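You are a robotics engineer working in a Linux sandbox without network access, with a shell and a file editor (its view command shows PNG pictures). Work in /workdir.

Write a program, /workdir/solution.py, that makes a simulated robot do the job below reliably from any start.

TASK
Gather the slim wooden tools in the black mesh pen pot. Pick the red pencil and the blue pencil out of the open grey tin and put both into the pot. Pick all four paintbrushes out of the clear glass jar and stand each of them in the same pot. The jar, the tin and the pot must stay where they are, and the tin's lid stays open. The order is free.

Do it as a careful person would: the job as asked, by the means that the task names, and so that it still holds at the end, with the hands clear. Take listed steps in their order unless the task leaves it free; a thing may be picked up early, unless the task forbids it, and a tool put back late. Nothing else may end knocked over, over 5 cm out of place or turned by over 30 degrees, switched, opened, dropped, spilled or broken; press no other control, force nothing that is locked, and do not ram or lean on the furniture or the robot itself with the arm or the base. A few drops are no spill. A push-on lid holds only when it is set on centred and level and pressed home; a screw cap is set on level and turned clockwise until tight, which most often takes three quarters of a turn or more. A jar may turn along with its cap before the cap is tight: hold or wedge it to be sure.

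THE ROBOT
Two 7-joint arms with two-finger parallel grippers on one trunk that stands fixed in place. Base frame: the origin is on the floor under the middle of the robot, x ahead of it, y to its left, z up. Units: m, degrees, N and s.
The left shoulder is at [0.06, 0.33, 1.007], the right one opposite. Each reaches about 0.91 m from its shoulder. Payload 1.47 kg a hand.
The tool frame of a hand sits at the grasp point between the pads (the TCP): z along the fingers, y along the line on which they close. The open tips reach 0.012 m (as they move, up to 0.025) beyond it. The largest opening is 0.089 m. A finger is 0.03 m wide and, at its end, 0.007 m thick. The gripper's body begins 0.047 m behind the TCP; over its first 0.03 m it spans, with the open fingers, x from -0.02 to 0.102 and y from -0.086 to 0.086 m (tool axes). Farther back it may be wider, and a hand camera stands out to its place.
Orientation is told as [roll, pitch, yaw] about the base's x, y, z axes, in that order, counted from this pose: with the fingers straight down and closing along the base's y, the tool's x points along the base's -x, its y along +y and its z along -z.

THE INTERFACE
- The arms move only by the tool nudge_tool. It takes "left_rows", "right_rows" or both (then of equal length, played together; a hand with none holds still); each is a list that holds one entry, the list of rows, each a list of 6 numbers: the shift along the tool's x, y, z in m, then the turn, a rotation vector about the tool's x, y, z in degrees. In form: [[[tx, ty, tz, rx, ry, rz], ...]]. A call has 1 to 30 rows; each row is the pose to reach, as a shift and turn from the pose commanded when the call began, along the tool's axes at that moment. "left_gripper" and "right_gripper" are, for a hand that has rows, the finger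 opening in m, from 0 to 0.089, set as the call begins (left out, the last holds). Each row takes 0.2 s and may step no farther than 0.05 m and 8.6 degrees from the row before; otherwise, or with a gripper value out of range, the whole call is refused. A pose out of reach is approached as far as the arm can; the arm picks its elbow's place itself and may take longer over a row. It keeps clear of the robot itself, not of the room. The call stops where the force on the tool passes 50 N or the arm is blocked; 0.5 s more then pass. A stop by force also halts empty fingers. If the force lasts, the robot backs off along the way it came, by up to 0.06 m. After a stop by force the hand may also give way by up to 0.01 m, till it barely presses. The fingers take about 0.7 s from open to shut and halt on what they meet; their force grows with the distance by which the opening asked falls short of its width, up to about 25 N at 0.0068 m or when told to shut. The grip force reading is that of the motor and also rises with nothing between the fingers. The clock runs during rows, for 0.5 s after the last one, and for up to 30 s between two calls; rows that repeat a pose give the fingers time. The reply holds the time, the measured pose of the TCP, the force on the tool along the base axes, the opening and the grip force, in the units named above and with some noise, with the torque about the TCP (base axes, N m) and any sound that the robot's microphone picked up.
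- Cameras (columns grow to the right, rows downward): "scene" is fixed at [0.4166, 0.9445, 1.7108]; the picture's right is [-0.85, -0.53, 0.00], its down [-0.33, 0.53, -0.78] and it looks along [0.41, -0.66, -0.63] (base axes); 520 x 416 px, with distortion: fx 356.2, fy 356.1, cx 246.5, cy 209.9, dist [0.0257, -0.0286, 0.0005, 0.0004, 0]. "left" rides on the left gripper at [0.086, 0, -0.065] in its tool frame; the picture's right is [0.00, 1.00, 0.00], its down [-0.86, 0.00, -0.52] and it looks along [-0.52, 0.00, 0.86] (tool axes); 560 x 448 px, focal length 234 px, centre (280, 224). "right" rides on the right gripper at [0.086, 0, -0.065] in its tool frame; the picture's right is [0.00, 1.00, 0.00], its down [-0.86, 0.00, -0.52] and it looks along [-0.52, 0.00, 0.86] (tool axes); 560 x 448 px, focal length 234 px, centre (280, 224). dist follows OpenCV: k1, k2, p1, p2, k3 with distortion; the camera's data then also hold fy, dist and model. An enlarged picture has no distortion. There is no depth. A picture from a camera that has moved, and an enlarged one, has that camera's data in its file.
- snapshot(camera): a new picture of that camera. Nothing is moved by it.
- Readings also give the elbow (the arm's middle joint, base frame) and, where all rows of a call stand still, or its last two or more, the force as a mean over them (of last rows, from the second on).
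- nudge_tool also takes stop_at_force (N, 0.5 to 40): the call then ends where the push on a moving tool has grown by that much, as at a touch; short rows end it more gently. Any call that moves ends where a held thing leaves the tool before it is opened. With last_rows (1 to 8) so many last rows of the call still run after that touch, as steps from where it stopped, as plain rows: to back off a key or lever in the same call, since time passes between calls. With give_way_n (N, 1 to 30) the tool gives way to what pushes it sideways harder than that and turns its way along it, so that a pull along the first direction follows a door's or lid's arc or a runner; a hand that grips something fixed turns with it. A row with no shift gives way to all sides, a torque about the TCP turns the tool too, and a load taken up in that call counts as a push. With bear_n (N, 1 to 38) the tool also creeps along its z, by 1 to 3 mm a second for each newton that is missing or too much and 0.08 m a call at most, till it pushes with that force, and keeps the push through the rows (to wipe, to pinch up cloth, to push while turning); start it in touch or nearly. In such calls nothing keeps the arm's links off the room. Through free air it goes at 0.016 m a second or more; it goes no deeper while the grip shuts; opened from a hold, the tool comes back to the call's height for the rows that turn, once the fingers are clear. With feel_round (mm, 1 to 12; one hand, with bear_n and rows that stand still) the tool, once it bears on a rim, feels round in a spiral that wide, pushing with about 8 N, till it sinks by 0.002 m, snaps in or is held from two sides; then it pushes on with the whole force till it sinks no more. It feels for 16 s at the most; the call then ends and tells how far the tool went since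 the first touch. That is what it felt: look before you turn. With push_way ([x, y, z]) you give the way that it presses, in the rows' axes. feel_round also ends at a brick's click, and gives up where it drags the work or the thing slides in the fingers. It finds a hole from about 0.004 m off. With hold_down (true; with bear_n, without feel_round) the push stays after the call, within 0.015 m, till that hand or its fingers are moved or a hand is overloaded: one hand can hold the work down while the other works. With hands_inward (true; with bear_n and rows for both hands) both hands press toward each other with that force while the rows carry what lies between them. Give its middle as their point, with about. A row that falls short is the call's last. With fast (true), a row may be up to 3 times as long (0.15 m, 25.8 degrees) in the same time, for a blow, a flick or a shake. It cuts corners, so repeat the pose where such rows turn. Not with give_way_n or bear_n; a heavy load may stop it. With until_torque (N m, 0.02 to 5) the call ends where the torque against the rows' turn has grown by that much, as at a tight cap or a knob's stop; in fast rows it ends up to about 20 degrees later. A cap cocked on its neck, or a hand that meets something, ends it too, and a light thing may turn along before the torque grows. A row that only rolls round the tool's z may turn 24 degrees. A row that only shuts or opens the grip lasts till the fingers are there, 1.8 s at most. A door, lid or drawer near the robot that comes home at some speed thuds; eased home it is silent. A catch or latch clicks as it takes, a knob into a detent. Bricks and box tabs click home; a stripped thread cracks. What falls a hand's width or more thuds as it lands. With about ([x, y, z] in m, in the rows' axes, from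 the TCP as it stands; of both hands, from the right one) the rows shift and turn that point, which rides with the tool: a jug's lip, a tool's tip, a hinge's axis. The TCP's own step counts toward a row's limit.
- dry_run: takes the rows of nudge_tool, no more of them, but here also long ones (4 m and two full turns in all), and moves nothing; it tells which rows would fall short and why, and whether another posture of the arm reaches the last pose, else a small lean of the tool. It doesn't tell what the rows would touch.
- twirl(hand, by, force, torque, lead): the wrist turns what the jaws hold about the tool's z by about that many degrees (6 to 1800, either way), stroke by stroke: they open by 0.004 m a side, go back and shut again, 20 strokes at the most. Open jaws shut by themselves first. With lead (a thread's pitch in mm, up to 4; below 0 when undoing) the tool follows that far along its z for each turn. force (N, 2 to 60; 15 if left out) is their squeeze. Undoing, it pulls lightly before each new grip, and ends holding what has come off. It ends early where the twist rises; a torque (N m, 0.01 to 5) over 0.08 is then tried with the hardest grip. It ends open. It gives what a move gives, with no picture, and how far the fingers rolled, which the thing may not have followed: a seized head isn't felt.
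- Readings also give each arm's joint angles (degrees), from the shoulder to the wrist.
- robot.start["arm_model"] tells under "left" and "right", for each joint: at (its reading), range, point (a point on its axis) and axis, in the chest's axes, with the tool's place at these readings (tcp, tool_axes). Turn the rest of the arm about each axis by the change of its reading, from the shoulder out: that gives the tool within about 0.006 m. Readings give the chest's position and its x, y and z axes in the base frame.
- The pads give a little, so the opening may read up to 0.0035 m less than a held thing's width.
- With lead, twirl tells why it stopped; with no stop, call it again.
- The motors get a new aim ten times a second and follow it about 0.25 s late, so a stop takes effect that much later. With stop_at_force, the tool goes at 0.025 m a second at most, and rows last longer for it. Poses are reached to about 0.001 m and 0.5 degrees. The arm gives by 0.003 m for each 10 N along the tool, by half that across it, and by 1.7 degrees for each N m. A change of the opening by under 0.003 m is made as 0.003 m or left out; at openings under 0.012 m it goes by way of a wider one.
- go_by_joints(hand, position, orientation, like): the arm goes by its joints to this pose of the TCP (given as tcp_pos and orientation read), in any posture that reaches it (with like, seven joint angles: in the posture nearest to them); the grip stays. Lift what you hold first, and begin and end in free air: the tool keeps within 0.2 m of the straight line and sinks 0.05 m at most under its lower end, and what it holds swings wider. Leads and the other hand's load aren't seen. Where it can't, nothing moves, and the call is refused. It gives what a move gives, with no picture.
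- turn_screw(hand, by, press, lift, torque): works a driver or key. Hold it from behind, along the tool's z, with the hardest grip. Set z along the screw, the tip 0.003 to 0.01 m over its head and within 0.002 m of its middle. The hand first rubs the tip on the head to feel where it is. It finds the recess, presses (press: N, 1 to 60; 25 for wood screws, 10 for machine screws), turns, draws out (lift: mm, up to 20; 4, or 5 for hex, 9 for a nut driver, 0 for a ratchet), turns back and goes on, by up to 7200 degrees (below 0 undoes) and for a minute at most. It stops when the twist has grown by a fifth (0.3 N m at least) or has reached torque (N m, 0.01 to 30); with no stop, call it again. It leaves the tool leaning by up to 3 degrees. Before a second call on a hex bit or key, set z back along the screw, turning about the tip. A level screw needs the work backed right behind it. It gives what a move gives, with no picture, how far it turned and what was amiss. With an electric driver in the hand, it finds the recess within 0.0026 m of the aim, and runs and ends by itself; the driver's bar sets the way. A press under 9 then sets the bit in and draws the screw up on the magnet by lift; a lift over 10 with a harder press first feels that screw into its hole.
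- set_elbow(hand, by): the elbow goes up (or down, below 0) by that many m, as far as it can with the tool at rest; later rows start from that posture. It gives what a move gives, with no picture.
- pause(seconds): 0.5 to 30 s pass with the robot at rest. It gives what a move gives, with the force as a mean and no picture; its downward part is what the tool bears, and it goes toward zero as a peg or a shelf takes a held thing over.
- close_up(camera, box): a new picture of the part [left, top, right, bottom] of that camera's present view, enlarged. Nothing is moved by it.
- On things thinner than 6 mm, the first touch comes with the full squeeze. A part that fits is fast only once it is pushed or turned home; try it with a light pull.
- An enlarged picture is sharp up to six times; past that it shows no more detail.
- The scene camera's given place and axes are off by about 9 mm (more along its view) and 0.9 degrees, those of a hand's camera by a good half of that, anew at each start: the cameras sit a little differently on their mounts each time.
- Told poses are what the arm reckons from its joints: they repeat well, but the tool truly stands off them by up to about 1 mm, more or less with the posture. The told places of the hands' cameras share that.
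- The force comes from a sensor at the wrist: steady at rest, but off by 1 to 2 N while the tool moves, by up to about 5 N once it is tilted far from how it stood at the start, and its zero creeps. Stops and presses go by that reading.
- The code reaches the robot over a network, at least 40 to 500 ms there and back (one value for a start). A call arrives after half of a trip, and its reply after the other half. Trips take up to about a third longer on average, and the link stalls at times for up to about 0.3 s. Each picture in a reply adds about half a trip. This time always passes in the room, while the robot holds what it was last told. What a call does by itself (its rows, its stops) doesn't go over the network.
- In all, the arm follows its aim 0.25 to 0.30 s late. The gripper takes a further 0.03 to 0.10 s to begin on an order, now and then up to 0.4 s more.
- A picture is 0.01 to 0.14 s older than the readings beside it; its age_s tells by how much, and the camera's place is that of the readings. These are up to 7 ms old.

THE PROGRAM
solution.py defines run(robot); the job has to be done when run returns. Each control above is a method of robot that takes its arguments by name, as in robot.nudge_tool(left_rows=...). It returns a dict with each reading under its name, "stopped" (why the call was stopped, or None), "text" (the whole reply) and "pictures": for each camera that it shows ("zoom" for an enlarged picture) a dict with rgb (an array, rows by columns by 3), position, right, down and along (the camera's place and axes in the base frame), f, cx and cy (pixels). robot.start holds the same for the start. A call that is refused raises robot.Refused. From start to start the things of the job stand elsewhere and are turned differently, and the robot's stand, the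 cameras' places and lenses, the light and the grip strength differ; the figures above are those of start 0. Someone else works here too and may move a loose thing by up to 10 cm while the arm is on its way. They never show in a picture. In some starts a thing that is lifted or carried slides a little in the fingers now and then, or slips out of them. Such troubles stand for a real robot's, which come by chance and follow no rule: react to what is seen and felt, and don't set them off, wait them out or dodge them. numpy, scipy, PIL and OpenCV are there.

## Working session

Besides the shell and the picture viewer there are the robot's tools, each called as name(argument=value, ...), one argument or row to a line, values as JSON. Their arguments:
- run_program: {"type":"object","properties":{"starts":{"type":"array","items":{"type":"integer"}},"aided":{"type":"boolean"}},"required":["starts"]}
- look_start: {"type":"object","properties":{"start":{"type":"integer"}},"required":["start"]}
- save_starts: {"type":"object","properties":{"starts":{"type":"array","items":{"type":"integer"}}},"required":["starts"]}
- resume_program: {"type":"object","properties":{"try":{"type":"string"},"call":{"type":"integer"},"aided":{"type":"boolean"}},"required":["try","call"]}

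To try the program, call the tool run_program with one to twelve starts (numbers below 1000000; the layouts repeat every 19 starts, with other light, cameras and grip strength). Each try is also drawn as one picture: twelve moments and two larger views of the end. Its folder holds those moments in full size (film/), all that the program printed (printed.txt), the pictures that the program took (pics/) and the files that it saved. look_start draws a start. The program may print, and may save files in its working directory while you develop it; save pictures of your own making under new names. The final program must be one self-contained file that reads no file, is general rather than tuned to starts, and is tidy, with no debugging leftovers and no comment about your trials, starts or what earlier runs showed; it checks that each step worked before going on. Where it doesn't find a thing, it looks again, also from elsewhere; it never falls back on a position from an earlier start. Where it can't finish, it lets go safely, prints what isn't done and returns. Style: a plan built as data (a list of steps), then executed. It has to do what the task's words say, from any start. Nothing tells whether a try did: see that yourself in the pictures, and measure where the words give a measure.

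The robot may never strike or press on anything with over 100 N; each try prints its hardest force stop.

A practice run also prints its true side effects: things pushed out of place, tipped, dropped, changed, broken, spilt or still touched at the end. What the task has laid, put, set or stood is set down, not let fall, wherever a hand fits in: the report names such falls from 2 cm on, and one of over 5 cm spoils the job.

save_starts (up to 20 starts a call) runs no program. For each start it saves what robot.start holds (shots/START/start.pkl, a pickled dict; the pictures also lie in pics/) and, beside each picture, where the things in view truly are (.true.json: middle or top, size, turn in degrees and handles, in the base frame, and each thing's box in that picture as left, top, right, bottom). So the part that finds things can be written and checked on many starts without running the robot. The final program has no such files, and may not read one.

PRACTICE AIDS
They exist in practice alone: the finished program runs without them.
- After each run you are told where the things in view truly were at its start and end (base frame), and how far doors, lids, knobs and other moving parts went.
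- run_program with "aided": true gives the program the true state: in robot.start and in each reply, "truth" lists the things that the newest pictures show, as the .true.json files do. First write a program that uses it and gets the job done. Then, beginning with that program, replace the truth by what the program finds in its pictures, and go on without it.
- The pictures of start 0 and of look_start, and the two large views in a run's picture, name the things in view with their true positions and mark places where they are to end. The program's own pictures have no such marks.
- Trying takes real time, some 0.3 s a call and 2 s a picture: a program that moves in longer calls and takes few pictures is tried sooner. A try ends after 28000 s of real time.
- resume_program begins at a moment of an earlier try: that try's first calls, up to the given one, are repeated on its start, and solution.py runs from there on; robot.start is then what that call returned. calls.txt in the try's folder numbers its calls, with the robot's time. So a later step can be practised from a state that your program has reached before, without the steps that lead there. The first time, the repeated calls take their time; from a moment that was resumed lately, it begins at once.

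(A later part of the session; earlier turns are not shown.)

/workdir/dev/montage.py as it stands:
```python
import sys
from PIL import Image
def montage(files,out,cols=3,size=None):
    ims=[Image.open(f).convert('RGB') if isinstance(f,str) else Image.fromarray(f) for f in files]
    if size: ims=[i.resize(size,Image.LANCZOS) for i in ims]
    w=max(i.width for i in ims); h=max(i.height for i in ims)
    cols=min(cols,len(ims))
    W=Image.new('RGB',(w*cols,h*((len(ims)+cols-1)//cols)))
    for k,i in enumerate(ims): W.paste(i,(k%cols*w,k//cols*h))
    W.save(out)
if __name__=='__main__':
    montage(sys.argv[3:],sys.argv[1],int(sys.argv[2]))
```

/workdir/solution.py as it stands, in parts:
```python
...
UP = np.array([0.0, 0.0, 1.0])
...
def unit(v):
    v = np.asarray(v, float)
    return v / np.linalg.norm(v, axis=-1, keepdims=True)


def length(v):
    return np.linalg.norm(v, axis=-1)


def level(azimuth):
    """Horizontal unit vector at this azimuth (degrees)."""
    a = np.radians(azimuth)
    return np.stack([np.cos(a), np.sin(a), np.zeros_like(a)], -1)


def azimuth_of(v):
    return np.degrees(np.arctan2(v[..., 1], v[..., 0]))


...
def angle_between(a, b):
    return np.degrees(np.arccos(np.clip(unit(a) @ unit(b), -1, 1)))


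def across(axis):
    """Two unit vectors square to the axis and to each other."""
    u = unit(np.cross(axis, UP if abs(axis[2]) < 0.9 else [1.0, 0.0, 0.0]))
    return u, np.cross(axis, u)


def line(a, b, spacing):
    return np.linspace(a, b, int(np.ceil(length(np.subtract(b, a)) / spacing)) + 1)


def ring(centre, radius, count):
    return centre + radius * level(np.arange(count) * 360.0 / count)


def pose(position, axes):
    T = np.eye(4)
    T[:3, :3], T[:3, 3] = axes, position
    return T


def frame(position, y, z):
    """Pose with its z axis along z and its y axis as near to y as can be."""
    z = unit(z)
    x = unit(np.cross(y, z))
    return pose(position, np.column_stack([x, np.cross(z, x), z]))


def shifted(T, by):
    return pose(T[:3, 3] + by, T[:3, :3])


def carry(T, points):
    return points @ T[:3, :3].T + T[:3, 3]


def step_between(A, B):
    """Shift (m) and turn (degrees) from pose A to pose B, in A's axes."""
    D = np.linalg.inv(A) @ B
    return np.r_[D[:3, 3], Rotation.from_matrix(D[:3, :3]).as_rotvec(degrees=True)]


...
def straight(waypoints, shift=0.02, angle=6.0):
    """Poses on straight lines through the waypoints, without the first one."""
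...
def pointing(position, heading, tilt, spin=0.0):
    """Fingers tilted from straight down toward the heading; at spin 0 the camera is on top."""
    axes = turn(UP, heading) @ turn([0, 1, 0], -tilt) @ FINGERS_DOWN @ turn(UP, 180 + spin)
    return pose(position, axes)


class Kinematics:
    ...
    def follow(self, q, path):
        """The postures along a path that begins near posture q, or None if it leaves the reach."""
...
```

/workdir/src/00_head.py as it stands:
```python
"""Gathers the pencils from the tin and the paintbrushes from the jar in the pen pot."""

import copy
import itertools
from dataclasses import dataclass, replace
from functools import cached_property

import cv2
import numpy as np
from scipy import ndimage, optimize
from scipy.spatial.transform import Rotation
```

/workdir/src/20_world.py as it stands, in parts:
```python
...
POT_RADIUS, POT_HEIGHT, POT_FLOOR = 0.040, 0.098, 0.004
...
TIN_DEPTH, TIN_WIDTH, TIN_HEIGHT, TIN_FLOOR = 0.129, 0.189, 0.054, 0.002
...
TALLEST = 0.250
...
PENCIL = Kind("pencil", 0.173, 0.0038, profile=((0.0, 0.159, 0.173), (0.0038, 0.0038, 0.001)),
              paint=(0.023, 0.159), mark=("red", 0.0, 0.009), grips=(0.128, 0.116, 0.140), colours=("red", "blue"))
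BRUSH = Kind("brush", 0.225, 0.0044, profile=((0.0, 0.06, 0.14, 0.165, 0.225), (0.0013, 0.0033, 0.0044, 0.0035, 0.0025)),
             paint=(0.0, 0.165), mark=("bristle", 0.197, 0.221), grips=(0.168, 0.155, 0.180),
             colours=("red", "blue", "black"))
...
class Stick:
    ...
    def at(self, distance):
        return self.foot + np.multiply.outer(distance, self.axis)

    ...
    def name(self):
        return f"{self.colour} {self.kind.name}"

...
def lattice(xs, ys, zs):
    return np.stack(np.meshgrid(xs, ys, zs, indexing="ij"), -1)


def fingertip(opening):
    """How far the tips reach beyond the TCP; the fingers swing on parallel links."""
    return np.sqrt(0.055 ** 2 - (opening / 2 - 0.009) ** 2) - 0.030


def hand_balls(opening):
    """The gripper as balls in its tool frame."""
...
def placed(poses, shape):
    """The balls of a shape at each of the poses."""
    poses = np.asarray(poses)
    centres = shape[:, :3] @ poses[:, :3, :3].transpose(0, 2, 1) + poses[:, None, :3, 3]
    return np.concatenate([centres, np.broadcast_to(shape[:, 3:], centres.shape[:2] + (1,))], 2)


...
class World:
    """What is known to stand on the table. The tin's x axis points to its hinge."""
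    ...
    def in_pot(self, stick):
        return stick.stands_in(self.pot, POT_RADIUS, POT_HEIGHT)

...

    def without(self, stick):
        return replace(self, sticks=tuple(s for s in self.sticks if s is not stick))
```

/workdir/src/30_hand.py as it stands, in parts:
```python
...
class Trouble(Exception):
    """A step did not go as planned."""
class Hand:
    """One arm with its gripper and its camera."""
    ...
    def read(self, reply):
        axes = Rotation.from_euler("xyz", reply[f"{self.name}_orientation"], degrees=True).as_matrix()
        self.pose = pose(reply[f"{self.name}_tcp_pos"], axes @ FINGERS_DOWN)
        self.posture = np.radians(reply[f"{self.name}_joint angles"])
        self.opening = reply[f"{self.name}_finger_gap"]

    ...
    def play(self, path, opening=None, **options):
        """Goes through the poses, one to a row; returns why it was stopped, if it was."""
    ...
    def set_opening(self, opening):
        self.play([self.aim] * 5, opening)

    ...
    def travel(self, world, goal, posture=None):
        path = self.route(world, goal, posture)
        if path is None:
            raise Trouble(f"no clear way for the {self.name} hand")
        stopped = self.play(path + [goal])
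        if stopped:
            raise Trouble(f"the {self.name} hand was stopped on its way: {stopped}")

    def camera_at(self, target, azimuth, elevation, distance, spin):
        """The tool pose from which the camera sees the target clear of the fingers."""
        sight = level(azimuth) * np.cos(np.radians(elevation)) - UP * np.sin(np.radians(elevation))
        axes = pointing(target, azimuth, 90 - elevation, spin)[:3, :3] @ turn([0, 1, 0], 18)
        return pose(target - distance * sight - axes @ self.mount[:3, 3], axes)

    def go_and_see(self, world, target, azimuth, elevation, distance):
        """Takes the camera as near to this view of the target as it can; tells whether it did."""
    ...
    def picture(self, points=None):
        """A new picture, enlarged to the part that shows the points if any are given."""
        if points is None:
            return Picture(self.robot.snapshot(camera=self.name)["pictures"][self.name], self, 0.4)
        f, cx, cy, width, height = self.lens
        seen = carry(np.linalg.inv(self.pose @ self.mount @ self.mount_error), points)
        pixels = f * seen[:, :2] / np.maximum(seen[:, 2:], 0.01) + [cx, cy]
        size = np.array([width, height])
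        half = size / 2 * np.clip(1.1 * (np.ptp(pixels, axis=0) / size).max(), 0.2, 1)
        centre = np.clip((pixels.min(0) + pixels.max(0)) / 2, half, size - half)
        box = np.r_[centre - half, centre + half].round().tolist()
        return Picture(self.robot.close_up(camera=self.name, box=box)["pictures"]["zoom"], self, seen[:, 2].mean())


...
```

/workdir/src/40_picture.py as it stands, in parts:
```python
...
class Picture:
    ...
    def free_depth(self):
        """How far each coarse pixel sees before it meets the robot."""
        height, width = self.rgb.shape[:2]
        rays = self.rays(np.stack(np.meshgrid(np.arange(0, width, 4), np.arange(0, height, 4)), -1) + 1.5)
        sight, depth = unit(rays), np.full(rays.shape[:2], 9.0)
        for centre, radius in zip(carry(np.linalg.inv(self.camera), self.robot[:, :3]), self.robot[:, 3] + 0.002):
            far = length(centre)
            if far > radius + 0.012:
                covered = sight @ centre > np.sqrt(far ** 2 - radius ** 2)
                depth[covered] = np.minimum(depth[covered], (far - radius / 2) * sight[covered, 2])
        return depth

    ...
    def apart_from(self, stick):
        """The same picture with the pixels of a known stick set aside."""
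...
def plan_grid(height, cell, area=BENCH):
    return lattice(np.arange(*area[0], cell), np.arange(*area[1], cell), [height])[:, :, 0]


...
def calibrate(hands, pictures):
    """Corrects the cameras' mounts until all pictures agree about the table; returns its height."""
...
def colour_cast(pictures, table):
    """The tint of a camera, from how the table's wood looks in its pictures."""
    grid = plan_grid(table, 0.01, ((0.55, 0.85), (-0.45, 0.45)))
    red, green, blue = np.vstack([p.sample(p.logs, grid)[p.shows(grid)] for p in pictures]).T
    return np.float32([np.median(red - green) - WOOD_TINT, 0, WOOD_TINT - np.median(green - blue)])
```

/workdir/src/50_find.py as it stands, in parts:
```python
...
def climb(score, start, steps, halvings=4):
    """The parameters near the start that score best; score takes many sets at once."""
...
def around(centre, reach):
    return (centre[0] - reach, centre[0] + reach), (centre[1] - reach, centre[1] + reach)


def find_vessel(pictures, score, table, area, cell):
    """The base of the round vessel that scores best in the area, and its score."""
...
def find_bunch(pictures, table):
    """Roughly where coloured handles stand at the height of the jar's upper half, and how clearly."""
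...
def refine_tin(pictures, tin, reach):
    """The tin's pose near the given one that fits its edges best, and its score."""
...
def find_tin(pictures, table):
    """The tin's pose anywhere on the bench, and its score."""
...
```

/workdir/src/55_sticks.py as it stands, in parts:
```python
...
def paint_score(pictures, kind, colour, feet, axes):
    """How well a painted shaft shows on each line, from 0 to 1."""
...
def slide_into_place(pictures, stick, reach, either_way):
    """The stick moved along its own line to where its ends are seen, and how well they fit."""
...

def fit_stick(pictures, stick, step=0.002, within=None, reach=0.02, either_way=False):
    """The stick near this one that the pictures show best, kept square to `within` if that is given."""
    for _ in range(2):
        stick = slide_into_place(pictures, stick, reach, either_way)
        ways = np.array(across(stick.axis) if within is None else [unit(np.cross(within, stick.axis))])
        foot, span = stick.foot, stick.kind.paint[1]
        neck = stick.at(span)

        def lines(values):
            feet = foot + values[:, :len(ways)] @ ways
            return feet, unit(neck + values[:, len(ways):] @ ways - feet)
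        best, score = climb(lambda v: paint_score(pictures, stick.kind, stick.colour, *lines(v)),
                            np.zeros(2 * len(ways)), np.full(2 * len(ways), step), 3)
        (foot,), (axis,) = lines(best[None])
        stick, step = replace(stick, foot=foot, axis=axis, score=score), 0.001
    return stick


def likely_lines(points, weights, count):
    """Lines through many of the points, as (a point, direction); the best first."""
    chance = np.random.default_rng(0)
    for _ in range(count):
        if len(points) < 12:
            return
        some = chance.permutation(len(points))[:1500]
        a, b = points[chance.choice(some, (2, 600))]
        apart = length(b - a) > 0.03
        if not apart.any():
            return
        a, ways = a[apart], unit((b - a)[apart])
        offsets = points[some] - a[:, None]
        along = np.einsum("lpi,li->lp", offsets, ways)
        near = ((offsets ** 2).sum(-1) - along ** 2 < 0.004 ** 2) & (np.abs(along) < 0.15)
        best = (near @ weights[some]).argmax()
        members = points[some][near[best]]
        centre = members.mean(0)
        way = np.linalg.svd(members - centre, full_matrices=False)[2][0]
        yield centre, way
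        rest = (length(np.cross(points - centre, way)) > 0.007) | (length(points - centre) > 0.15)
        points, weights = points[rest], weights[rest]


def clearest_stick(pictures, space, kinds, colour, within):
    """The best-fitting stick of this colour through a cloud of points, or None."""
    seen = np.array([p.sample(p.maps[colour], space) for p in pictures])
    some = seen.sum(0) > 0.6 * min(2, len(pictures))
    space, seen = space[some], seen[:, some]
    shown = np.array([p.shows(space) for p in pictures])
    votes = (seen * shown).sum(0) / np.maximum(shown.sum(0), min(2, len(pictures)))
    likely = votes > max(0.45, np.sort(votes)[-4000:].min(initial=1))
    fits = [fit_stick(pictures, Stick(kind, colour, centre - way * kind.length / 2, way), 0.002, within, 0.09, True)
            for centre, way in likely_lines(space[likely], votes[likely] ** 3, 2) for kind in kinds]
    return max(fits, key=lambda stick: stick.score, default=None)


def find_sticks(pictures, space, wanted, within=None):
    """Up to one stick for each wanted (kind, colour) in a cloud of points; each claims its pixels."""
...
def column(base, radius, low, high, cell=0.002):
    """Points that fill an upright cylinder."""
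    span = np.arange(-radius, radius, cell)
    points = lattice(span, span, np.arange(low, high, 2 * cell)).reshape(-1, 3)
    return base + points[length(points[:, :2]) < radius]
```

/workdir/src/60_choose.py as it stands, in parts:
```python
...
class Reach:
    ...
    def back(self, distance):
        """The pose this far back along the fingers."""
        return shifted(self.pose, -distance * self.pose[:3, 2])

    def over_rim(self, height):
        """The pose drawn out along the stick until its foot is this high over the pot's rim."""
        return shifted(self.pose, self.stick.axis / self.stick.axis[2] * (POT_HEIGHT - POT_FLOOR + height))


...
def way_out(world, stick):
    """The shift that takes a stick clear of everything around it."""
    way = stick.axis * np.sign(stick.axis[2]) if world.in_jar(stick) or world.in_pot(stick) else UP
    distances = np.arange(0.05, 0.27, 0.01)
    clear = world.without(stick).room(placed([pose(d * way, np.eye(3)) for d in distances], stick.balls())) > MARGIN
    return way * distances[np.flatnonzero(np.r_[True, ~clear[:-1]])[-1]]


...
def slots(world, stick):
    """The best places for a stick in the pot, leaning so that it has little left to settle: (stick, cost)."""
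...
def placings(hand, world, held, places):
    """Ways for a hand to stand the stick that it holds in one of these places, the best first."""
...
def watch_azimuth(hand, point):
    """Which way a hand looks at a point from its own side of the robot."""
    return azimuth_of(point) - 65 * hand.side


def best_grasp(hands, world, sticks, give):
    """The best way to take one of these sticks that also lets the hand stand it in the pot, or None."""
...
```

```bash
cd /workdir && python3 - <<'EOF'
p='/workdir/src/55_sticks.py'; s=open(p).read()
old=s[s.index("def fit_stick("):s.index("def likely_lines")]
new='''def align_stick(pictures, stick, step, within=None):
    """The stick moved sideways onto the shaft that the pictures show, square to `within` if that is given."""
    ways = np.array(across(stick.axis) if within is None else [unit(np.cross(within, stick.axis))])
    neck = stick.at(stick.kind.paint[1])

    def lines(values):
        feet = stick.foot + values[:, :len(ways)] @ ways
        return feet, unit(neck + values[:, len(ways):] @ ways - feet)
    best, score = climb(lambda v: paint_score(pictures, stick.kind, stick.colour, *lines(v)),
                        np.zeros(2 * len(ways)), np.full(2 * len(ways), step), 3)
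    (foot,), (axis,) = lines(best[None])
    return replace(stick, foot=foot, axis=axis, score=score)


def fit_stick(pictures, stick, within=None, reach=0.02, either_way=False):
    """The stick near this one that the pictures show best."""
    for step in (0.002, 0.001):
        stick = align_stick(pictures, slide_into_place(pictures, stick, reach, either_way), step, within)
    return stick


def fit_in_hand(pictures, hand):
    """How the stick now lies between the pads, in the tool frame; it may have slid or swung there."""
    held, pads = hand.held, UP * (fingertip(hand.opening) - 0.008)
    grip = (pads - held.foot) @ held.axis
    swings, depths = lattice(np.arange(-60, 60.1, 1.0), np.arange(-0.016, 0.0161, 0.002), [0]).reshape(-1, 3).T[:2]
    axes = Rotation.from_rotvec(np.outer(swings, [0, 1, 0]), degrees=True).apply(held.axis)
    feet = held.at(grip) + np.outer(depths, UP) - grip * axes
    feet, axes = carry(hand.pose, feet), axes @ hand.pose[:3, :3].T
    best = (paint_score(pictures, held.kind, held.colour, feet, axes) - 0.002 * np.abs(swings)).argmax()
    stick = fit_stick(pictures, replace(held, foot=feet[best], axis=axes[best]), hand.pose[:3, 1], 0.05)
    return stick.moved(np.linalg.inv(hand.pose))


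'''
s=s.replace(old,new).replace("way), 0.002, within, 0.09, True)","way), within, 0.09, True)")
open(p,'w').write(s)

p='/workdir/src/20_world.py'; s=open(p).read()
s=s.replace('''    def without(self, stick):
        return replace(self, sticks=tuple(s for s in self.sticks if s is not stick))
''','''    def without(self, *gone):
        return replace(self, sticks=tuple(s for s in self.sticks if s not in gone))

    def plus(self, *new):
        return replace(self, sticks=self.sticks + new)

    @property
    def potted(self):
        return [s for s in self.sticks if self.in_pot(s)]

    def with_pot_at(self, base):
        """The pot takes along what stands in it."""
        shift = pose(base - self.pot, np.eye(3))
        return replace(self.without(*self.potted), pot=base).plus(*[s.moved(shift) for s in self.potted])
''')
open(p,'w').write(s)

p='/workdir/src/30_hand.py'; s=open(p).read()
s=s.replace('''    def camera_at(self''','''    def go_straight(self, goal, shift=0.02, **options):
        stopped = self.play(straight([self.aim, goal], shift) + [goal], **options)
        if stopped:
            raise Trouble(f"the {self.name} hand was stopped: {stopped}")

    @property
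    def camera(self):
        return self.pose @ self.mount @ self.mount_error

    def faces(self, target):
        """Whether the target is well inside the camera's view."""
        return angle_between(target - self.camera[:3, 3], self.camera[:3, 2]) < 35

    def camera_at(self''')
s=s.replace("np.linalg.inv(self.pose @ self.mount @ self.mount_error)","np.linalg.inv(self.camera)")
open(p,'w').write(s)
EOF
cat > src/70_job.py <<'EOF'
# ---------------------------------------------------------------- the job

HIGHEST_TABLE = 0.82
SURVEY = [(0.52, 0.20, 0, 0, 150), (0.60, 0.16, 0, 0, 90), (0.62, 0.24, 0, 25, 0),   # x, y, heading, tilt, spin
          (0.58, 0.20, 0, 0, -90), (0.50, 0.27, -80, 40, 0)]
TOOLS = [(PENCIL, colour) for colour in PENCIL.colours] + [(BRUSH, colour) for colour in BRUSH.colours] * 2
RIM_CLEAR_ENOUGH, TIN_CLEAR_ENOUGH = 0.2, 0.5


def outline(base, radius, height):
    return np.vstack([ring(base, radius / 2, 8), ring(base + UP * height, radius, 8)])


class Job:
    def __init__(self, robot):
        self.hands = left, right = Hand(robot, "left"), Hand(robot, "right")
        left.other, right.other = right, left
        self.world = World(table=HIGHEST_TABLE)
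        self.setbacks = 0

    # ---- looking

    def nearer_hand(self, point):
        return min(self.hands, key=lambda hand: length(hand.kinematics.shoulder - point))

    def park(self, hand):
        goal = pointing([0.42, 0.45 * hand.side, 1.17], -60 * hand.side, 15)
        if length(goal[:3, 3] - hand.pose[:3, 3]) > 0.01:
            hand.travel(self.world, goal)

    def post(self, hand):
        """Has a hand watch the pot from the side, out of the other hand's way."""
        target = self.world.pot + UP * 0.15
        azimuth, sight = watch_azimuth(hand, target), target - hand.camera[:3, 3]
        if hand.faces(target) and 0.36 < length(sight) < 0.5 and angle_between(sight * [1, 1, 0], level(azimuth)) < 32:
            return
        if not hand.other.held:
            self.park(hand.other)
        if not hand.go_and_see(self.world, target, azimuth, 32, 0.40):
            raise Trouble(f"the {hand.name} hand finds no place to watch the pot from")

    def look(self, hand, target, points, elevation, sides):
        """Enlarged pictures of the points from several sides, and from other sides after each setback."""
        self.post(hand.other)
        bearing, pictures = azimuth_of(target - hand.kinematics.shoulder) + (0, 20, -20)[self.setbacks % 3], []
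        for side in sides:
            if hand.go_and_see(self.world, target, bearing - side * hand.side, elevation, 0.32):
                pictures.append(hand.picture(points))
        if len(pictures) < 2:
            raise Trouble(f"the {hand.name} hand finds no places to look from")
        return pictures

    def look_into(self, hand, base, score, radius):
        """Finds a vessel near this base anew: its base, and the pictures of it."""
        for _ in range(2):
            points = outline(base, radius, TALLEST - 0.02)
            pictures = self.look(hand, base + UP * 0.14, points, 42, (60, 15, -30))
            if hand.other.faces(base + UP * 0.14):
                pictures.append(hand.other.picture(points))
            found, clarity = find_vessel(pictures, score, self.world.table, around(base, 0.11), 0.003)
            log("vessel", score, found, clarity)
            if clarity < RIM_CLEAR_ENOUGH:
                raise Trouble("a vessel is not where it was")
            base, moved = found, length(found - base)
            if moved < 0.035:
                break
        return base, pictures

    def apart(self, pictures):
        for stick in self.world.sticks:
            pictures = [p.apart_from(stick) for p in pictures]
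        return pictures

    def look_at_pot(self, hand):
        base, pictures = self.look_into(hand, self.world.pot, pot_score, 0.10)
        self.world = replace(self.world.without(*self.world.potted), pot=base)
        found = find_sticks(self.apart(pictures), column(base, 0.085, 0.03, 0.19), TOOLS)
        log("sticks", "pot", found)
        self.world = self.world.plus(*filter(self.world.in_pot, found))

    def look_at_jar(self):
        base, pictures = self.look_into(self.nearer_hand(self.world.jar), self.world.jar, jar_score, 0.08)
        self.world = replace(self.world.without(*filter(self.world.in_jar, self.world.sticks)), jar=base)
        found = find_sticks(self.apart(pictures), column(base, 0.055, 0.02, 0.19), [t for t in TOOLS if t[0] is BRUSH])
        log("sticks", "jar", found)
        found = list(filter(self.world.in_jar, found))
        self.world = self.world.plus(*found)
        return found

    def look_at_tin(self):
        world, centre = self.world, self.world.tin[:3, 3]
        pictures = self.look(self.nearer_hand(centre), centre, outline(centre, 0.15, 0.06), 66, (65, -65))
        tin, clarity = refine_tin(pictures, world.tin, 0.009)
        log("vessel", refine_tin, tin[:3, 3], clarity)
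        if clarity < TIN_CLEAR_ENOUGH:
            raise Trouble("the tin is not where it was")
        floor = plan_grid(world.table + TIN_FLOOR + PENCIL.radius, 0.001, around(centre, 0.11)).reshape(-1, 3)
        self.world = replace(world.without(*[s for s in world.sticks if s.kind is PENCIL and not world.in_pot(s)]), tin=tin)
        found = find_sticks(self.apart(pictures), floor, [t for t in TOOLS if t[0] is PENCIL], UP)
        log("sticks", "tin", found)
        self.world = self.world.plus(*found)
        return found

    def survey(self):
        """Finds the table, the pot, the jar and the tin."""
        pictures, elsewhere = [], 0.03 * (self.setbacks % 3)
        for hand in self.hands:
            self.park(hand.other)
            for x, y, heading, tilt, spin in SURVEY:
                spot = [x - elsewhere, (y + elsewhere) * hand.side, 1.16 + elsewhere]
                hand.travel(self.world, pointing(spot, heading * hand.side, tilt, spin * hand.side))
                pictures.append(hand.picture())
        table = calibrate(self.hands, pictures)
        for hand in self.hands:
            hand.cast = colour_cast([p for p in pictures if p.hand is hand], table)
        pot, pot_clarity = find_vessel(pictures, pot_score, table, BENCH, 0.005)
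        jar, jar_clarity = find_bunch(pictures, table)
        tin, tin_clarity = find_tin(pictures, table)
        log("survey", table, pot, pot_clarity, jar, jar_clarity, tin, tin_clarity)
        if pot_clarity < 0.1 or jar_clarity < 0.03 or tin_clarity < 0.25:
            raise Trouble("the pot, the jar and the tin are not all seen")
        self.world = World(table, pot, jar, tin)
        self.look_at_pot(self.nearer_hand(pot))

    # ---- taking a tool

    def aim_at(self, grasp):
        """The grasp corrected by the hand's own picture of the stick, which must still be there."""
        stick, sideways = grasp.stick, grasp.pose[:3, 1]
        pictures = [grasp.hand.picture(stick.at(line(0, stick.kind.length, 0.05)))]
        seen = fit_stick(pictures, stick, np.cross(sideways, stick.axis), 0.03)
        grip = (grasp.pose[:3, 3] - stick.foot) @ stick.axis
        off = seen.at(grip) - stick.at(grip)
        log("aim", seen, off @ sideways, off @ stick.axis)
        if seen.score < 0.2 or abs(off @ sideways) > 0.005 or abs(off @ stick.axis) > 0.010:
            raise Trouble(f"the {stick.name} is no longer where it was seen")
        return replace(grasp, pose=shifted(grasp.pose, (off @ sideways) * sideways))

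    def take(self, sticks):
        grasp = best_grasp(self.hands, self.world, sticks, 0.003 + 0.002 * min(self.setbacks, 2))
        if grasp is None:
            raise Trouble(f"there is no way to take the {sticks[0].name}")
        log("grasp", grasp)
        hand, stick = grasp.hand, grasp.stick
        self.post(hand.other)
        hand.travel(self.world, grasp.back(APPROACH), hand.kinematics.follow(grasp.posture, straight([grasp.pose, grasp.back(APPROACH)]))[-1])
        self.aim_at(grasp)
        hand.go_straight(grasp.back(0.05), opening=WIDE)
        grasp = self.aim_at(grasp)
        lowest = (placed([grasp.pose], hand_balls(WIDE)) @ [0, 0, 1, -1]).min() - self.world.floor(stick.middle)
        if lowest < 0.002:
            hand.go_straight(grasp.back(0.006 - lowest), 0.01, stop_at_force=6)
            touched = hand.play(straight([hand.aim, grasp.back(-0.004 - lowest)], 0.001), stop_at_force=3)
            hand.play([shifted(hand.aim, 0.0008 * UP)] * 2)
        else:
            hand.go_straight(grasp.pose, 0.01, stop_at_force=6)
        hand.set_opening(0.0)
        if not 0.002 < hand.opening < 0.0105:
            raise Trouble(f"the fingers did not close on the {stick.name} alone")
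        hand.held = grasp.held
        lift = way_out(self.world, stick)
        self.world = self.world.without(stick)
        hand.go_straight(shifted(hand.aim, lift), 0.015)
        return hand

    # ---- standing it in the pot

    def check_load(self, hand):
        """Measures where the pot stands and how the held stick lies in the fingers."""
        world, load = self.world, hand.held.moved(hand.pose)
        points = np.vstack([outline(world.pot, 0.07, POT_HEIGHT), ring(load.top, 0.03, 4), ring(load.foot, 0.05, 4)])
        pictures = [hand.other.picture(points), hand.picture(points)]
        base, clarity = find_vessel(pictures, pot_score, world.table, around(world.pot, 0.11), 0.003)
        held = fit_in_hand(pictures[:1], hand)
        log("load", hand, held, base, clarity)
        if clarity < RIM_CLEAR_ENOUGH or held.score < 0.2:
            raise Trouble("the pot and the held tool are not both seen")
        self.world, hand.held = world.with_pot_at(base), held

    def place(self, hand):
        for _ in range(4):
            placing = next(placings(hand, self.world, hand.held, slots(self.world, hand.held)), None)
            if placing is None:
                raise Trouble(f"there is no way to stand the {hand.held.name} in the pot")
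            log("placing", placing)
            pot = self.world.pot
            hand.travel(self.world, placing.over_rim(HOVER))
            self.check_load(hand)
            if length(self.world.pot - pot) < 0.012 and length(hand.held.foot - placing.held.foot) < 0.025:
                break
        else:
            raise Trouble("the pot or the held tool keeps moving")
        for height in (0.012, None):
            goal = shifted(placing.pose, self.world.pot - pot) @ frame(placing.held.foot, [0, 1, 0], placing.held.axis) \
                @ np.linalg.inv(frame(hand.held.foot, [0, 1, 0], hand.held.axis))
            now = replace(placing, pose=goal)
            hand.go_straight(goal if height is None else now.over_rim(height), 0.01, stop_at_force=4)
            self.check_load(hand)
        stick = hand.held.moved(hand.pose)
        if not self.world.in_pot(stick):
            raise Trouble(f"the {stick.name} did not go into the pot")
        hand.set_opening(LOOSE)
        hand.held = None
        hand.go_straight(now.back(RETREAT), 0.015)
        self.world = self.world.plus(stick)
        self.look_at_pot(hand)

    def gather(self, kind, colours):
        sticks = self.look_at_tin() if kind is PENCIL else self.look_at_jar()
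        self.place(self.take([s for s in sticks if s.colour in colours]))

    def withdraw(self):
        for hand in self.hands:
            self.park(hand)


PLAN = [
    ("find the pot, the jar and the tin", Job.survey, ()),
    ("put the blue pencil into the pot", Job.gather, (PENCIL, ["blue"])),
    ("put the red pencil into the pot", Job.gather, (PENCIL, ["red"])),
    *[(f"stand paintbrush {number} in the pot", Job.gather, (BRUSH, BRUSH.colours)) for number in (1, 2, 3, 4)],
    ("take the hands away", Job.withdraw, ()),
]


def run(robot):
    job = Job(robot)
    for title, action, arguments in PLAN:
        log("step", title, job)
        try:
            action(job, *arguments)
        except Trouble as trouble:
            print(f"Not done: {title}: {trouble}")
            return
EOF
cat > dev/devlog.py <<'EOF'
import pickle, time, atexit
LOGF=open('log.txt','w'); T0=time.time(); META={'pics':[],'events':[]}; TRUTH={}; CTX={'step':''}
def note(*a):
    print(*a,file=LOGF); LOGF.flush()
def mm(v): return np.round(1000*np.asarray(v,float)).astype(int).tolist()
def sdesc(s): return '%s %.2f foot%s mid%s lean %.0f to %.0f'%(s.name,s.score,mm(s.foot),mm(s.middle),angle_between(s.axis,UP),azimuth_of(s.axis))
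def hdesc(h):
    grip=-h.foot[0]/h.axis[0]; return 'grip %.1f slant %.1f way %d depth %.1f'%(1000*grip,-np.degrees(np.arcsin(h.axis[2])),np.sign(h.axis[0]),1000*(fingertip(0.008)-h.at(grip)[2]))
def rdesc(g):
    z=g.pose[:3,2]
    return '%s c=%.1f at %s head %.0f down %.0f q=%s | %s | %s'%(g.hand.name,g.cost,mm(g.pose[:3,3]),azimuth_of(z),-np.degrees(np.arcsin(z[2])),np.degrees(g.posture).round().astype(int).tolist(),hdesc(g.held),sdesc(g.stick))
def truth():
    t=TRUTH.get('now')
    if t: note('      truth',' '.join('%s%s%s'%(x['name'].split()[-1],mm(x.get('centre',x.get('top'))),x.get('tilt','')) for x in t if x['name'] in('pencil','art brush','pen pot','brush jar','cash tin')))
def plain(s): return (s.kind.name,s.colour,s.foot,s.axis,s.score)
def save():
    pickle.dump(META,open('meta.pkl','wb'))
def log(what,*a):
    if what=='play':
        hand,reply,goal=a
        m=step_between(goal,hand.pose)
        extra=' '.join(l for l in reply['text'].split('\n') if 'sound' in l.lower() or 'hear' in l.lower())
        note('    play',hand.name[0],'t=%.1f'%reply['time_s'],mm(reply[hand.name+'_tcp_pos']),'miss %.1f %.1f'%(1000*length(m[:3]),length(m[3:])),'gap',hand.opening,'F',reply[hand.name+'_wrist_force'],np.round(reply[hand.name+'_joint angles']).astype(int).tolist(),reply['stopped'] or '',extra)
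    elif what=='picture':
        p=a[0]; h=p.hand
        if not getattr(h.robot,'_wrapped',False):
            pass
        META['pics'].append(dict(hand=h.name,told=p.told,f=p.f,centre=p.centre,robot=p.robot.astype(np.float32),range=p.range,tool=h.pose,opening=h.opening,step=CTX['step'],truth=TRUTH.get('now')))
    elif what=='step':
        CTX['step']=a[0]; note('== %s (real %.0f s, pic %d)'%(a[0],time.time()-T0,len(META['pics']))); CTX['job']=a[1]
    elif what=='survey':
        table,pot,ps,jar,js,tin,ts=a
        note('  survey table %.4f pot %s %.2f bunch %s %.3f tin %s %.2f'%(table,mm(pot),ps,mm(jar),js,None if tin is None else mm(tin[:3,3]),ts))
        META['table']=table; META['hands']={h.name:(h.mount_error,h.cast) for h in CTX['job'].hands}
    elif what=='vessel':
        note('  vessel',a[0].__name__,mm(a[1]),'%.2f'%a[2],'pic',len(META['pics']))
    elif what=='sticks':
        for s in a[1]: note('  seen in',a[0],sdesc(s))
        truth()
        w=CTX['job'].world
        META['events'].append(dict(what=a[0],pic=len(META['pics']),found=[plain(s) for s in a[1]],known=[plain(s) for s in w.sticks],pot=w.pot,jar=w.jar,tin=w.tin)); save()
    elif what in('grasp','placing'):
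        note(' ',what,rdesc(a[0]),'(real %.0f)'%(time.time()-T0))
    elif what=='aim':
        note('  aim %.2f side %.1f along %.1f'%(a[0].score,1000*a[1],1000*a[2]),'pic',len(META['pics']))
    elif what=='load':
        hand,held,base,c=a
        note('  load',hdesc(held),'|',sdesc(held.moved(hand.pose)),'| pot',mm(base),'%.2f'%c,'pic',len(META['pics'])); truth()
        w=CTX['job'].world
        META['events'].append(dict(what='load',pic=len(META['pics']),hand=hand.name,pose=hand.pose,opening=hand.opening,before=plain(hand.held),found=[plain(held)],known=[plain(s) for s in w.sticks],pot=base,jar=w.jar,tin=w.tin)); save()
    elif what=='calibration': pass
    else: note(' ',what,*a)
class Spy:
    def __init__(s,r): s._r=r; s.start=r.start; s.Refused=r.Refused
    def __getattr__(s,n):
        f=getattr(s._r,n)
        def g(**k):
            out=f(**k)
            if out.get('pictures') and 'truth' in out: TRUTH['now']=out['truth']
            if n=='nudge_tool' and out.get('stopped'): note('    TEXT',out['text'][:400].replace('\n',' / '))
            return out
        return g
EOF
cat > dev/devtail.py <<'EOF'
_run=run
def run(robot):
    try: _run(Spy(robot))
    finally:
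        save(); note('end real %.0f s'%(time.time()-T0))
EOF
cat > dev/build.sh <<'EOF'
#!/bin/bash
# dev build (with logging) or "final" build
cd /workdir
join(){ for f in "$@"; do cat $f; printf '\n\n'; done; }
if [ "$1" = final ]; then
  join src/*.py | grep -vE '^\s*log\(' | python3 -c "
import sys,re
s=sys.stdin.read(); s=re.sub(r'\n{4,}','\n\n\n',s); print(s.rstrip())" > solution.py
else
  join src/00_head.py dev/devlog.py $(ls src/*.py | tail -n +2) dev/devtail.py > solution.py
fi
python3 -m py_compile solution.py && wc -l solution.py
EOF
chmod +x dev/build.sh && dev/build.sh
```

```text
1498 solution.py
```

run_program(
  starts=[5],
  aided=true,
)

```text
start 5: the program ran to its end; ended at 112 s after 50 calls; force stops 0; side effects: none; picture: runs/006_start5/film.png
truly, at the start (base frame, m): art brush middle [0.631, -0.23, 0.926], turned -72.0 degrees; pen pot top [0.634, -0.064, 0.804], turned 83.0 degrees; display stand middle [1.235, 0.604, 0.935], turned 95.0 degrees; art brush middle [0.642, -0.224, 0.926], turned -40.0 degrees; art brush middle [0.647, -0.207, 0.926], turned 7.0 degrees; art brush middle [0.64, -0.197, 0.924], turned 4.0 degrees; pencil middle [0.622, 0.27, 0.806], turned -90.0 degrees; pencil middle [0.588, 0.27, 0.806], turned -90.0 degrees; brush jar middle [0.625, -0.21, 0.875], turned -90.0 degrees; cash tin lid middle [0.706, 0.27, 0.924], turned to 105.0 degrees (shut 0.0, open 105.0); cash tin middle [0.622, 0.27, 0.829], turned -90.0 degrees; pen pot middle [0.634, -0.064, 0.849], turned 83.0 degrees
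truly, at the end (base frame, m): art brush middle [0.631, -0.23, 0.926], turned -72.0 degrees; display stand middle [1.235, 0.604, 0.935], turned 95.0 degrees; art brush middle [0.642, -0.224, 0.926], turned -40.0 degrees; art brush middle [0.647, -0.207, 0.926], turned 7.0 degrees; art brush middle [0.64, -0.197, 0.924], turned 4.0 degrees; pencil middle [0.628, 0.276, 0.806], turned -83.0 degrees; pencil middle [0.588, 0.27, 0.806], turned -90.0 degrees; cash tin lid middle [0.706, 0.27, 0.924], turned to 105.0 degrees (shut 0.0, open 105.0); cash tin middle [0.622, 0.27, 0.829], turned -90.0 degrees; smeared price tag middle [0.787, 0.415, 0.802], turned -81.0 degrees; pen pot middle [0.634, -0.064, 0.849], turned 83.0 degrees; holder strip middle [0.901, 0.075, 0.809], its own corners [[0.809, 0.176, 0.802], [0.949, -0.051, 0.813], [0.992, -0.024, 0.813], [0.852, 0.203, 0.802]], 100% lying open; brush jar middle [0.625, -0.21, 0.875], turned -90.0 degrees; plywood price tag middle [0.82, 0.53, 0.802], turned -97.0 degrees; loose card panel middle [1.025, 0.245, 0.8], its own corners [[0.992, 0.265, 0.8], [1.017, 0.207, 0.8], [1.058, 0.224, 0.8], [1.033, 0.283, 0.8]], 100% lying open; sponge middle [1.01, 0.35, 0.816]
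truly, parts that move: cash tin lid turns from 0 (shut) to 105 (open) degrees: 105 at the start, 105 to 105 on the way, 105 at the end
Not done: put the blue pencil into the pot: the left hand was stopped: stopped in row 7 (left hand): the held thing left the tool; the commanded pose is now the measured one
```

```bash
cd /workdir && tail -32 runs/006_start5/log.txt | cut -c1-420; tail -12 runs/006_start5/calls.txt | cut -c1-200; ls runs/006_start5/pics/*.png | tail -5
```

```text
  survey table 0.8005 pot [633, -64, 800] 0.39 bunch [640, -200, 800] 0.105 tin [621, 268, 800] 0.45
    play r t=53.0 [420, -450, 1170] miss 0.5 0.3 gap 0.0888 F [0.0, 0.1, -0.2] [27, -26, -40, 103, -2, 92, -71]  
    play l t=57.4 [512, 150, 1154] miss 0.6 0.2 gap 0.0888 F [0.1, 0.1, 0.0] [14, -24, -2, 126, 40, 46, 63]  
    play r t=61.4 [578, -203, 1128] miss 1.0 0.3 gap 0.0888 F [-0.3, 0.0, 0.1] [22, -5, -19, 106, 34, 63, 47]  
    play r t=63.8 [496, -122, 1128] miss 0.6 0.3 gap 0.0888 F [-0.1, 0.2, 0.3] [16, -25, 9, 130, 0, 38, 127]  
    play r t=68.9 [490, -104, 1129] miss 0.5 0.2 gap 0.0888 F [0.0, 0.1, 0.3] [46, -25, -13, 128, -22, 42, -12]  
    play r t=71.8 [487, -95, 1129] miss 0.5 0.2 gap 0.0888 F [0.0, 0.4, 0.1] [61, -26, -24, 127, -32, 45, -83]  
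  vessel pot_score [632, -63, 800] 0.64 pic 14
      truth brush[631, -230, 926]84 pot[634, -64, 804] brush[642, -224, 926]87 brush[647, -207, 926]90 brush[640, -197, 924]95 pencil[622, 270, 806]0 pencil[588, 270, 806]0 jar[625, -210, 875]0 pot[634, -64, 849]0 tin[622, 270, 829]0
== put the blue pencil into the pot (real 75 s, pic 14)
    play l t=77.0 [420, 450, 1170] miss 0.4 0.1 gap 0.0888 F [0.5, -0.3, -0.3] [24, -25, -38, 104, 0, 92, -72]  
    play r t=81.8 [474, -212, 1136] miss 0.3 0.2 gap 0.0888 F [-0.1, -0.1, -0.3] [32, -36, -18, 134, 7, 46, 30]  
    play r t=84.3 [471, -248, 1153] miss 0.2 0.2 gap 0.0888 F [-0.5, 0.2, 0.0] [19, -39, -15, 138, 24, 45, 75]  
    play l t=87.9 [531, 336, 1013] miss 0.7 0.3 gap 0.0888 F [0.2, 0.0, -0.1] [16, -18, -21, 135, 18, 39, 5]  
    play l t=91.8 [518, 219, 1012] miss 0.7 0.3 gap 0.0888 F [0.1, 0.4, -0.1] [18, -16, 2, 135, -28, 41, 2]  
  vessel refine_tin [620, 269, 800] 0.63 pic 16
  seen in tin blue pencil 0.91 foot[621, 355, 806] mid[621, 268, 806] lean 90 to -90
  seen in tin red pencil 0.90 foot[588, 354, 806] mid[588, 268, 806] lean 90 to -90
      truth brush[631, -230, 926]84 pot[634, -64, 804] brush[642, -224, 926]87 brush[647, -207, 926]90 brush[640, -197, 924]95 pencil[622, 270, 806]0 pencil[588, 270, 806]0 tin[622, 270, 829]0 jar[625, -210, 875]0 pot[634, -64, 849]0
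  grasp left c=4.3 at [618, 221, 831] head 64 down 77 q=[15, 26, 0, 106, -18, 46, -62] | grip 128.0 slant 12.0 way 1 depth -0.3 | blue pencil 0.91 foot[621, 355, 806] mid[621, 268, 806] lean 90 to -90 (real 97)
    play l t=99.6 [605, 194, 957] miss 0.6 0.1 gap 0.0888 F [0.1, -0.1, -0.4] [18, 17, 1, 98, -15, 64, -64]  
  aim 0.86 side -0.3 along -4.0 pic 17
    play l t=101.6 [614, 211, 879] miss 0.7 0.3 gap 0.0189 F [0.4, 0.0, -0.5] [16, 22, 0, 104, -17, 53, -62]  
  aim 0.82 side -1.3 along -7.0 pic 18
    play l t=104.7 [620, 220, 837] miss 0.4 0.3 gap 0.0189 F [0.2, 0.3, -0.1] [18, 26, -3, 105, -17, 47, -63]  
    TEXT time_s: 107.4 / left_tcp_pos: [0.6206, 0.2218, 0.8306] / left_orientation: [-6.1, -11.6, 91.5] / left_wrist_force: [-0.3, 0.5, 0.8] / left_torque: [-0.09, 0.01, -0.01] / left_finger_gap: 0.0189 / left_gripper_force: 0.1 / left_joint angles: [17.2, 26.8, -2.6, 105.7, -16.3, 46.0, -63.0] / left_elbow: [0.232, 0.279, 1.2452] / right_tcp_pos: [0.471, -0.2484, 1.1531] / right_orientation: [-40.9, -24.0, 106.6] / 
    play l t=107.4 [621, 222, 831] miss 3.7 0.3 gap 0.0189 F [-0.3, 0.5, 0.8] [17, 27, -3, 106, -16, 46, -63] stopped in row 10 (left hand): the force on the tool changed by as much as was asked; the commanded pose now lies on the row's line, as far along as the tool got 
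    play l t=108.4 [620, 222, 832] miss 0.4 0.1 gap 0.0189 F [-0.1, 0.1, -0.2] [17, 27, -3, 106, -16, 46, -63]  
    play l t=110.3 [620, 222, 832] miss 0.4 0.1 gap 0.0064 F [-0.3, 0.0, 0.3] [17, 27, -3, 106, -16, 46, -63]  
    TEXT time_s: 112.0 / left_tcp_pos: [0.6201, 0.221, 0.9107] / left_orientation: [-6.3, -11.6, 91.5] / left_wrist_force: [0.0, 0.2, -0.2] / left_torque: [-0.03, 0.0, -0.01] / left_finger_gap: 0.0 / left_gripper_force: 20.7 / left_joint angles: [16.9, 20.2, -1.6, 101.5, -14.8, 56.5, -65.7] / left_elbow: [0.204, 0.2879, 1.2642] / right_tcp_pos: [0.471, -0.2484, 1.1531] / right_orientation: [-40.9, -24.0, 106.6] / rig
    play l t=112.0 [620, 221, 911] miss 1.2 0.2 gap 0.0 F [0.0, 0.2, -0.2] [17, 20, -2, 102, -15, 56, -66] stopped in row 7 (left hand): the held thing left the tool; the commanded pose is now the measured one 
end real 115 s
39 88.0 s close_up
40 91.8 s nudge_tool
41 92.0 s close_up
42 99.6 s nudge_tool
43 99.7 s close_up
44 101.6 s nudge_tool
45 101.7 s close_up
46 104.7 s nudge_tool
47 107.4 s nudge_tool
48 108.4 s nudge_tool
49 110.3 s nudge_tool
50 112.0 s nudge_tool
runs/006_start5/pics/043_zoom.png
runs/006_start5/pics/050_zoom.png
runs/006_start5/pics/053_zoom.png
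runs/006_start5/pics/056_zoom.png
runs/006_start5/pics/058_zoom.png
```

View /workdir/runs/006_start5/film.png

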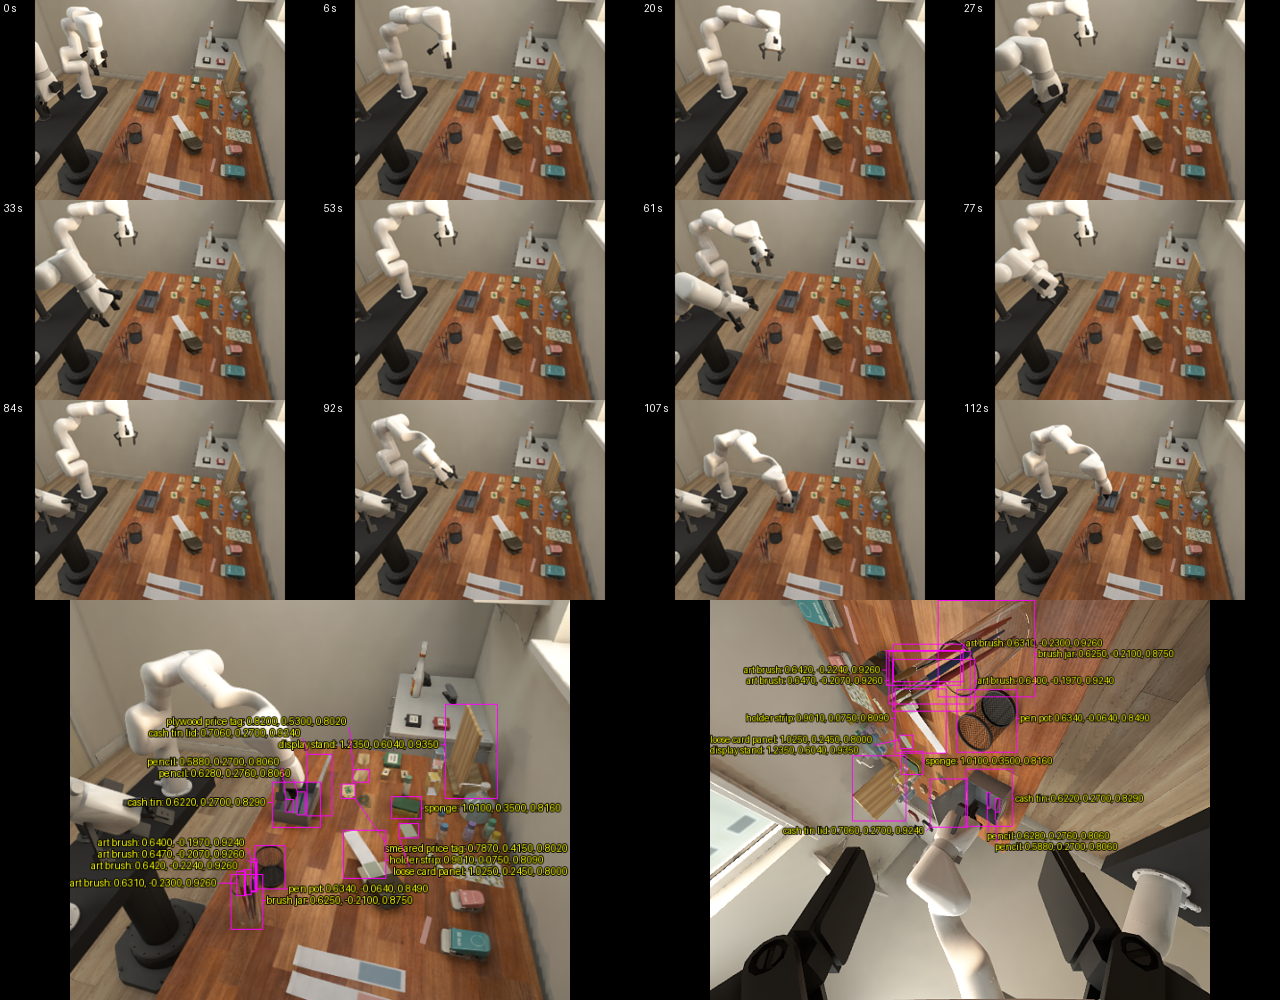

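```bash
cd /workdir && python3 dev/montage.py dev/m.png 2 runs/006_start5/pics/056_zoom.png runs/006_start5/pics/058_zoom.png; cat runs/006_start5/pics/058_zoom.json; ls runs/006_start5/pics | tail -12
```

```text
{"position": [0.6097, 0.112, 0.9236], "right": [-0.9947, -0.0053, -0.1024], "down": [-0.0742, 0.7265, 0.6831], "along": [0.0708, 0.6871, -0.7232], "f": 637.7, "cx": 284.1, "cy": 169.4, "age_s": 0.133}042_zoom.json
042_zoom.png
043_zoom.json
043_zoom.png
050_zoom.json
050_zoom.png
053_zoom.json
053_zoom.png
056_zoom.json
056_zoom.png
058_zoom.json
058_zoom.png
```

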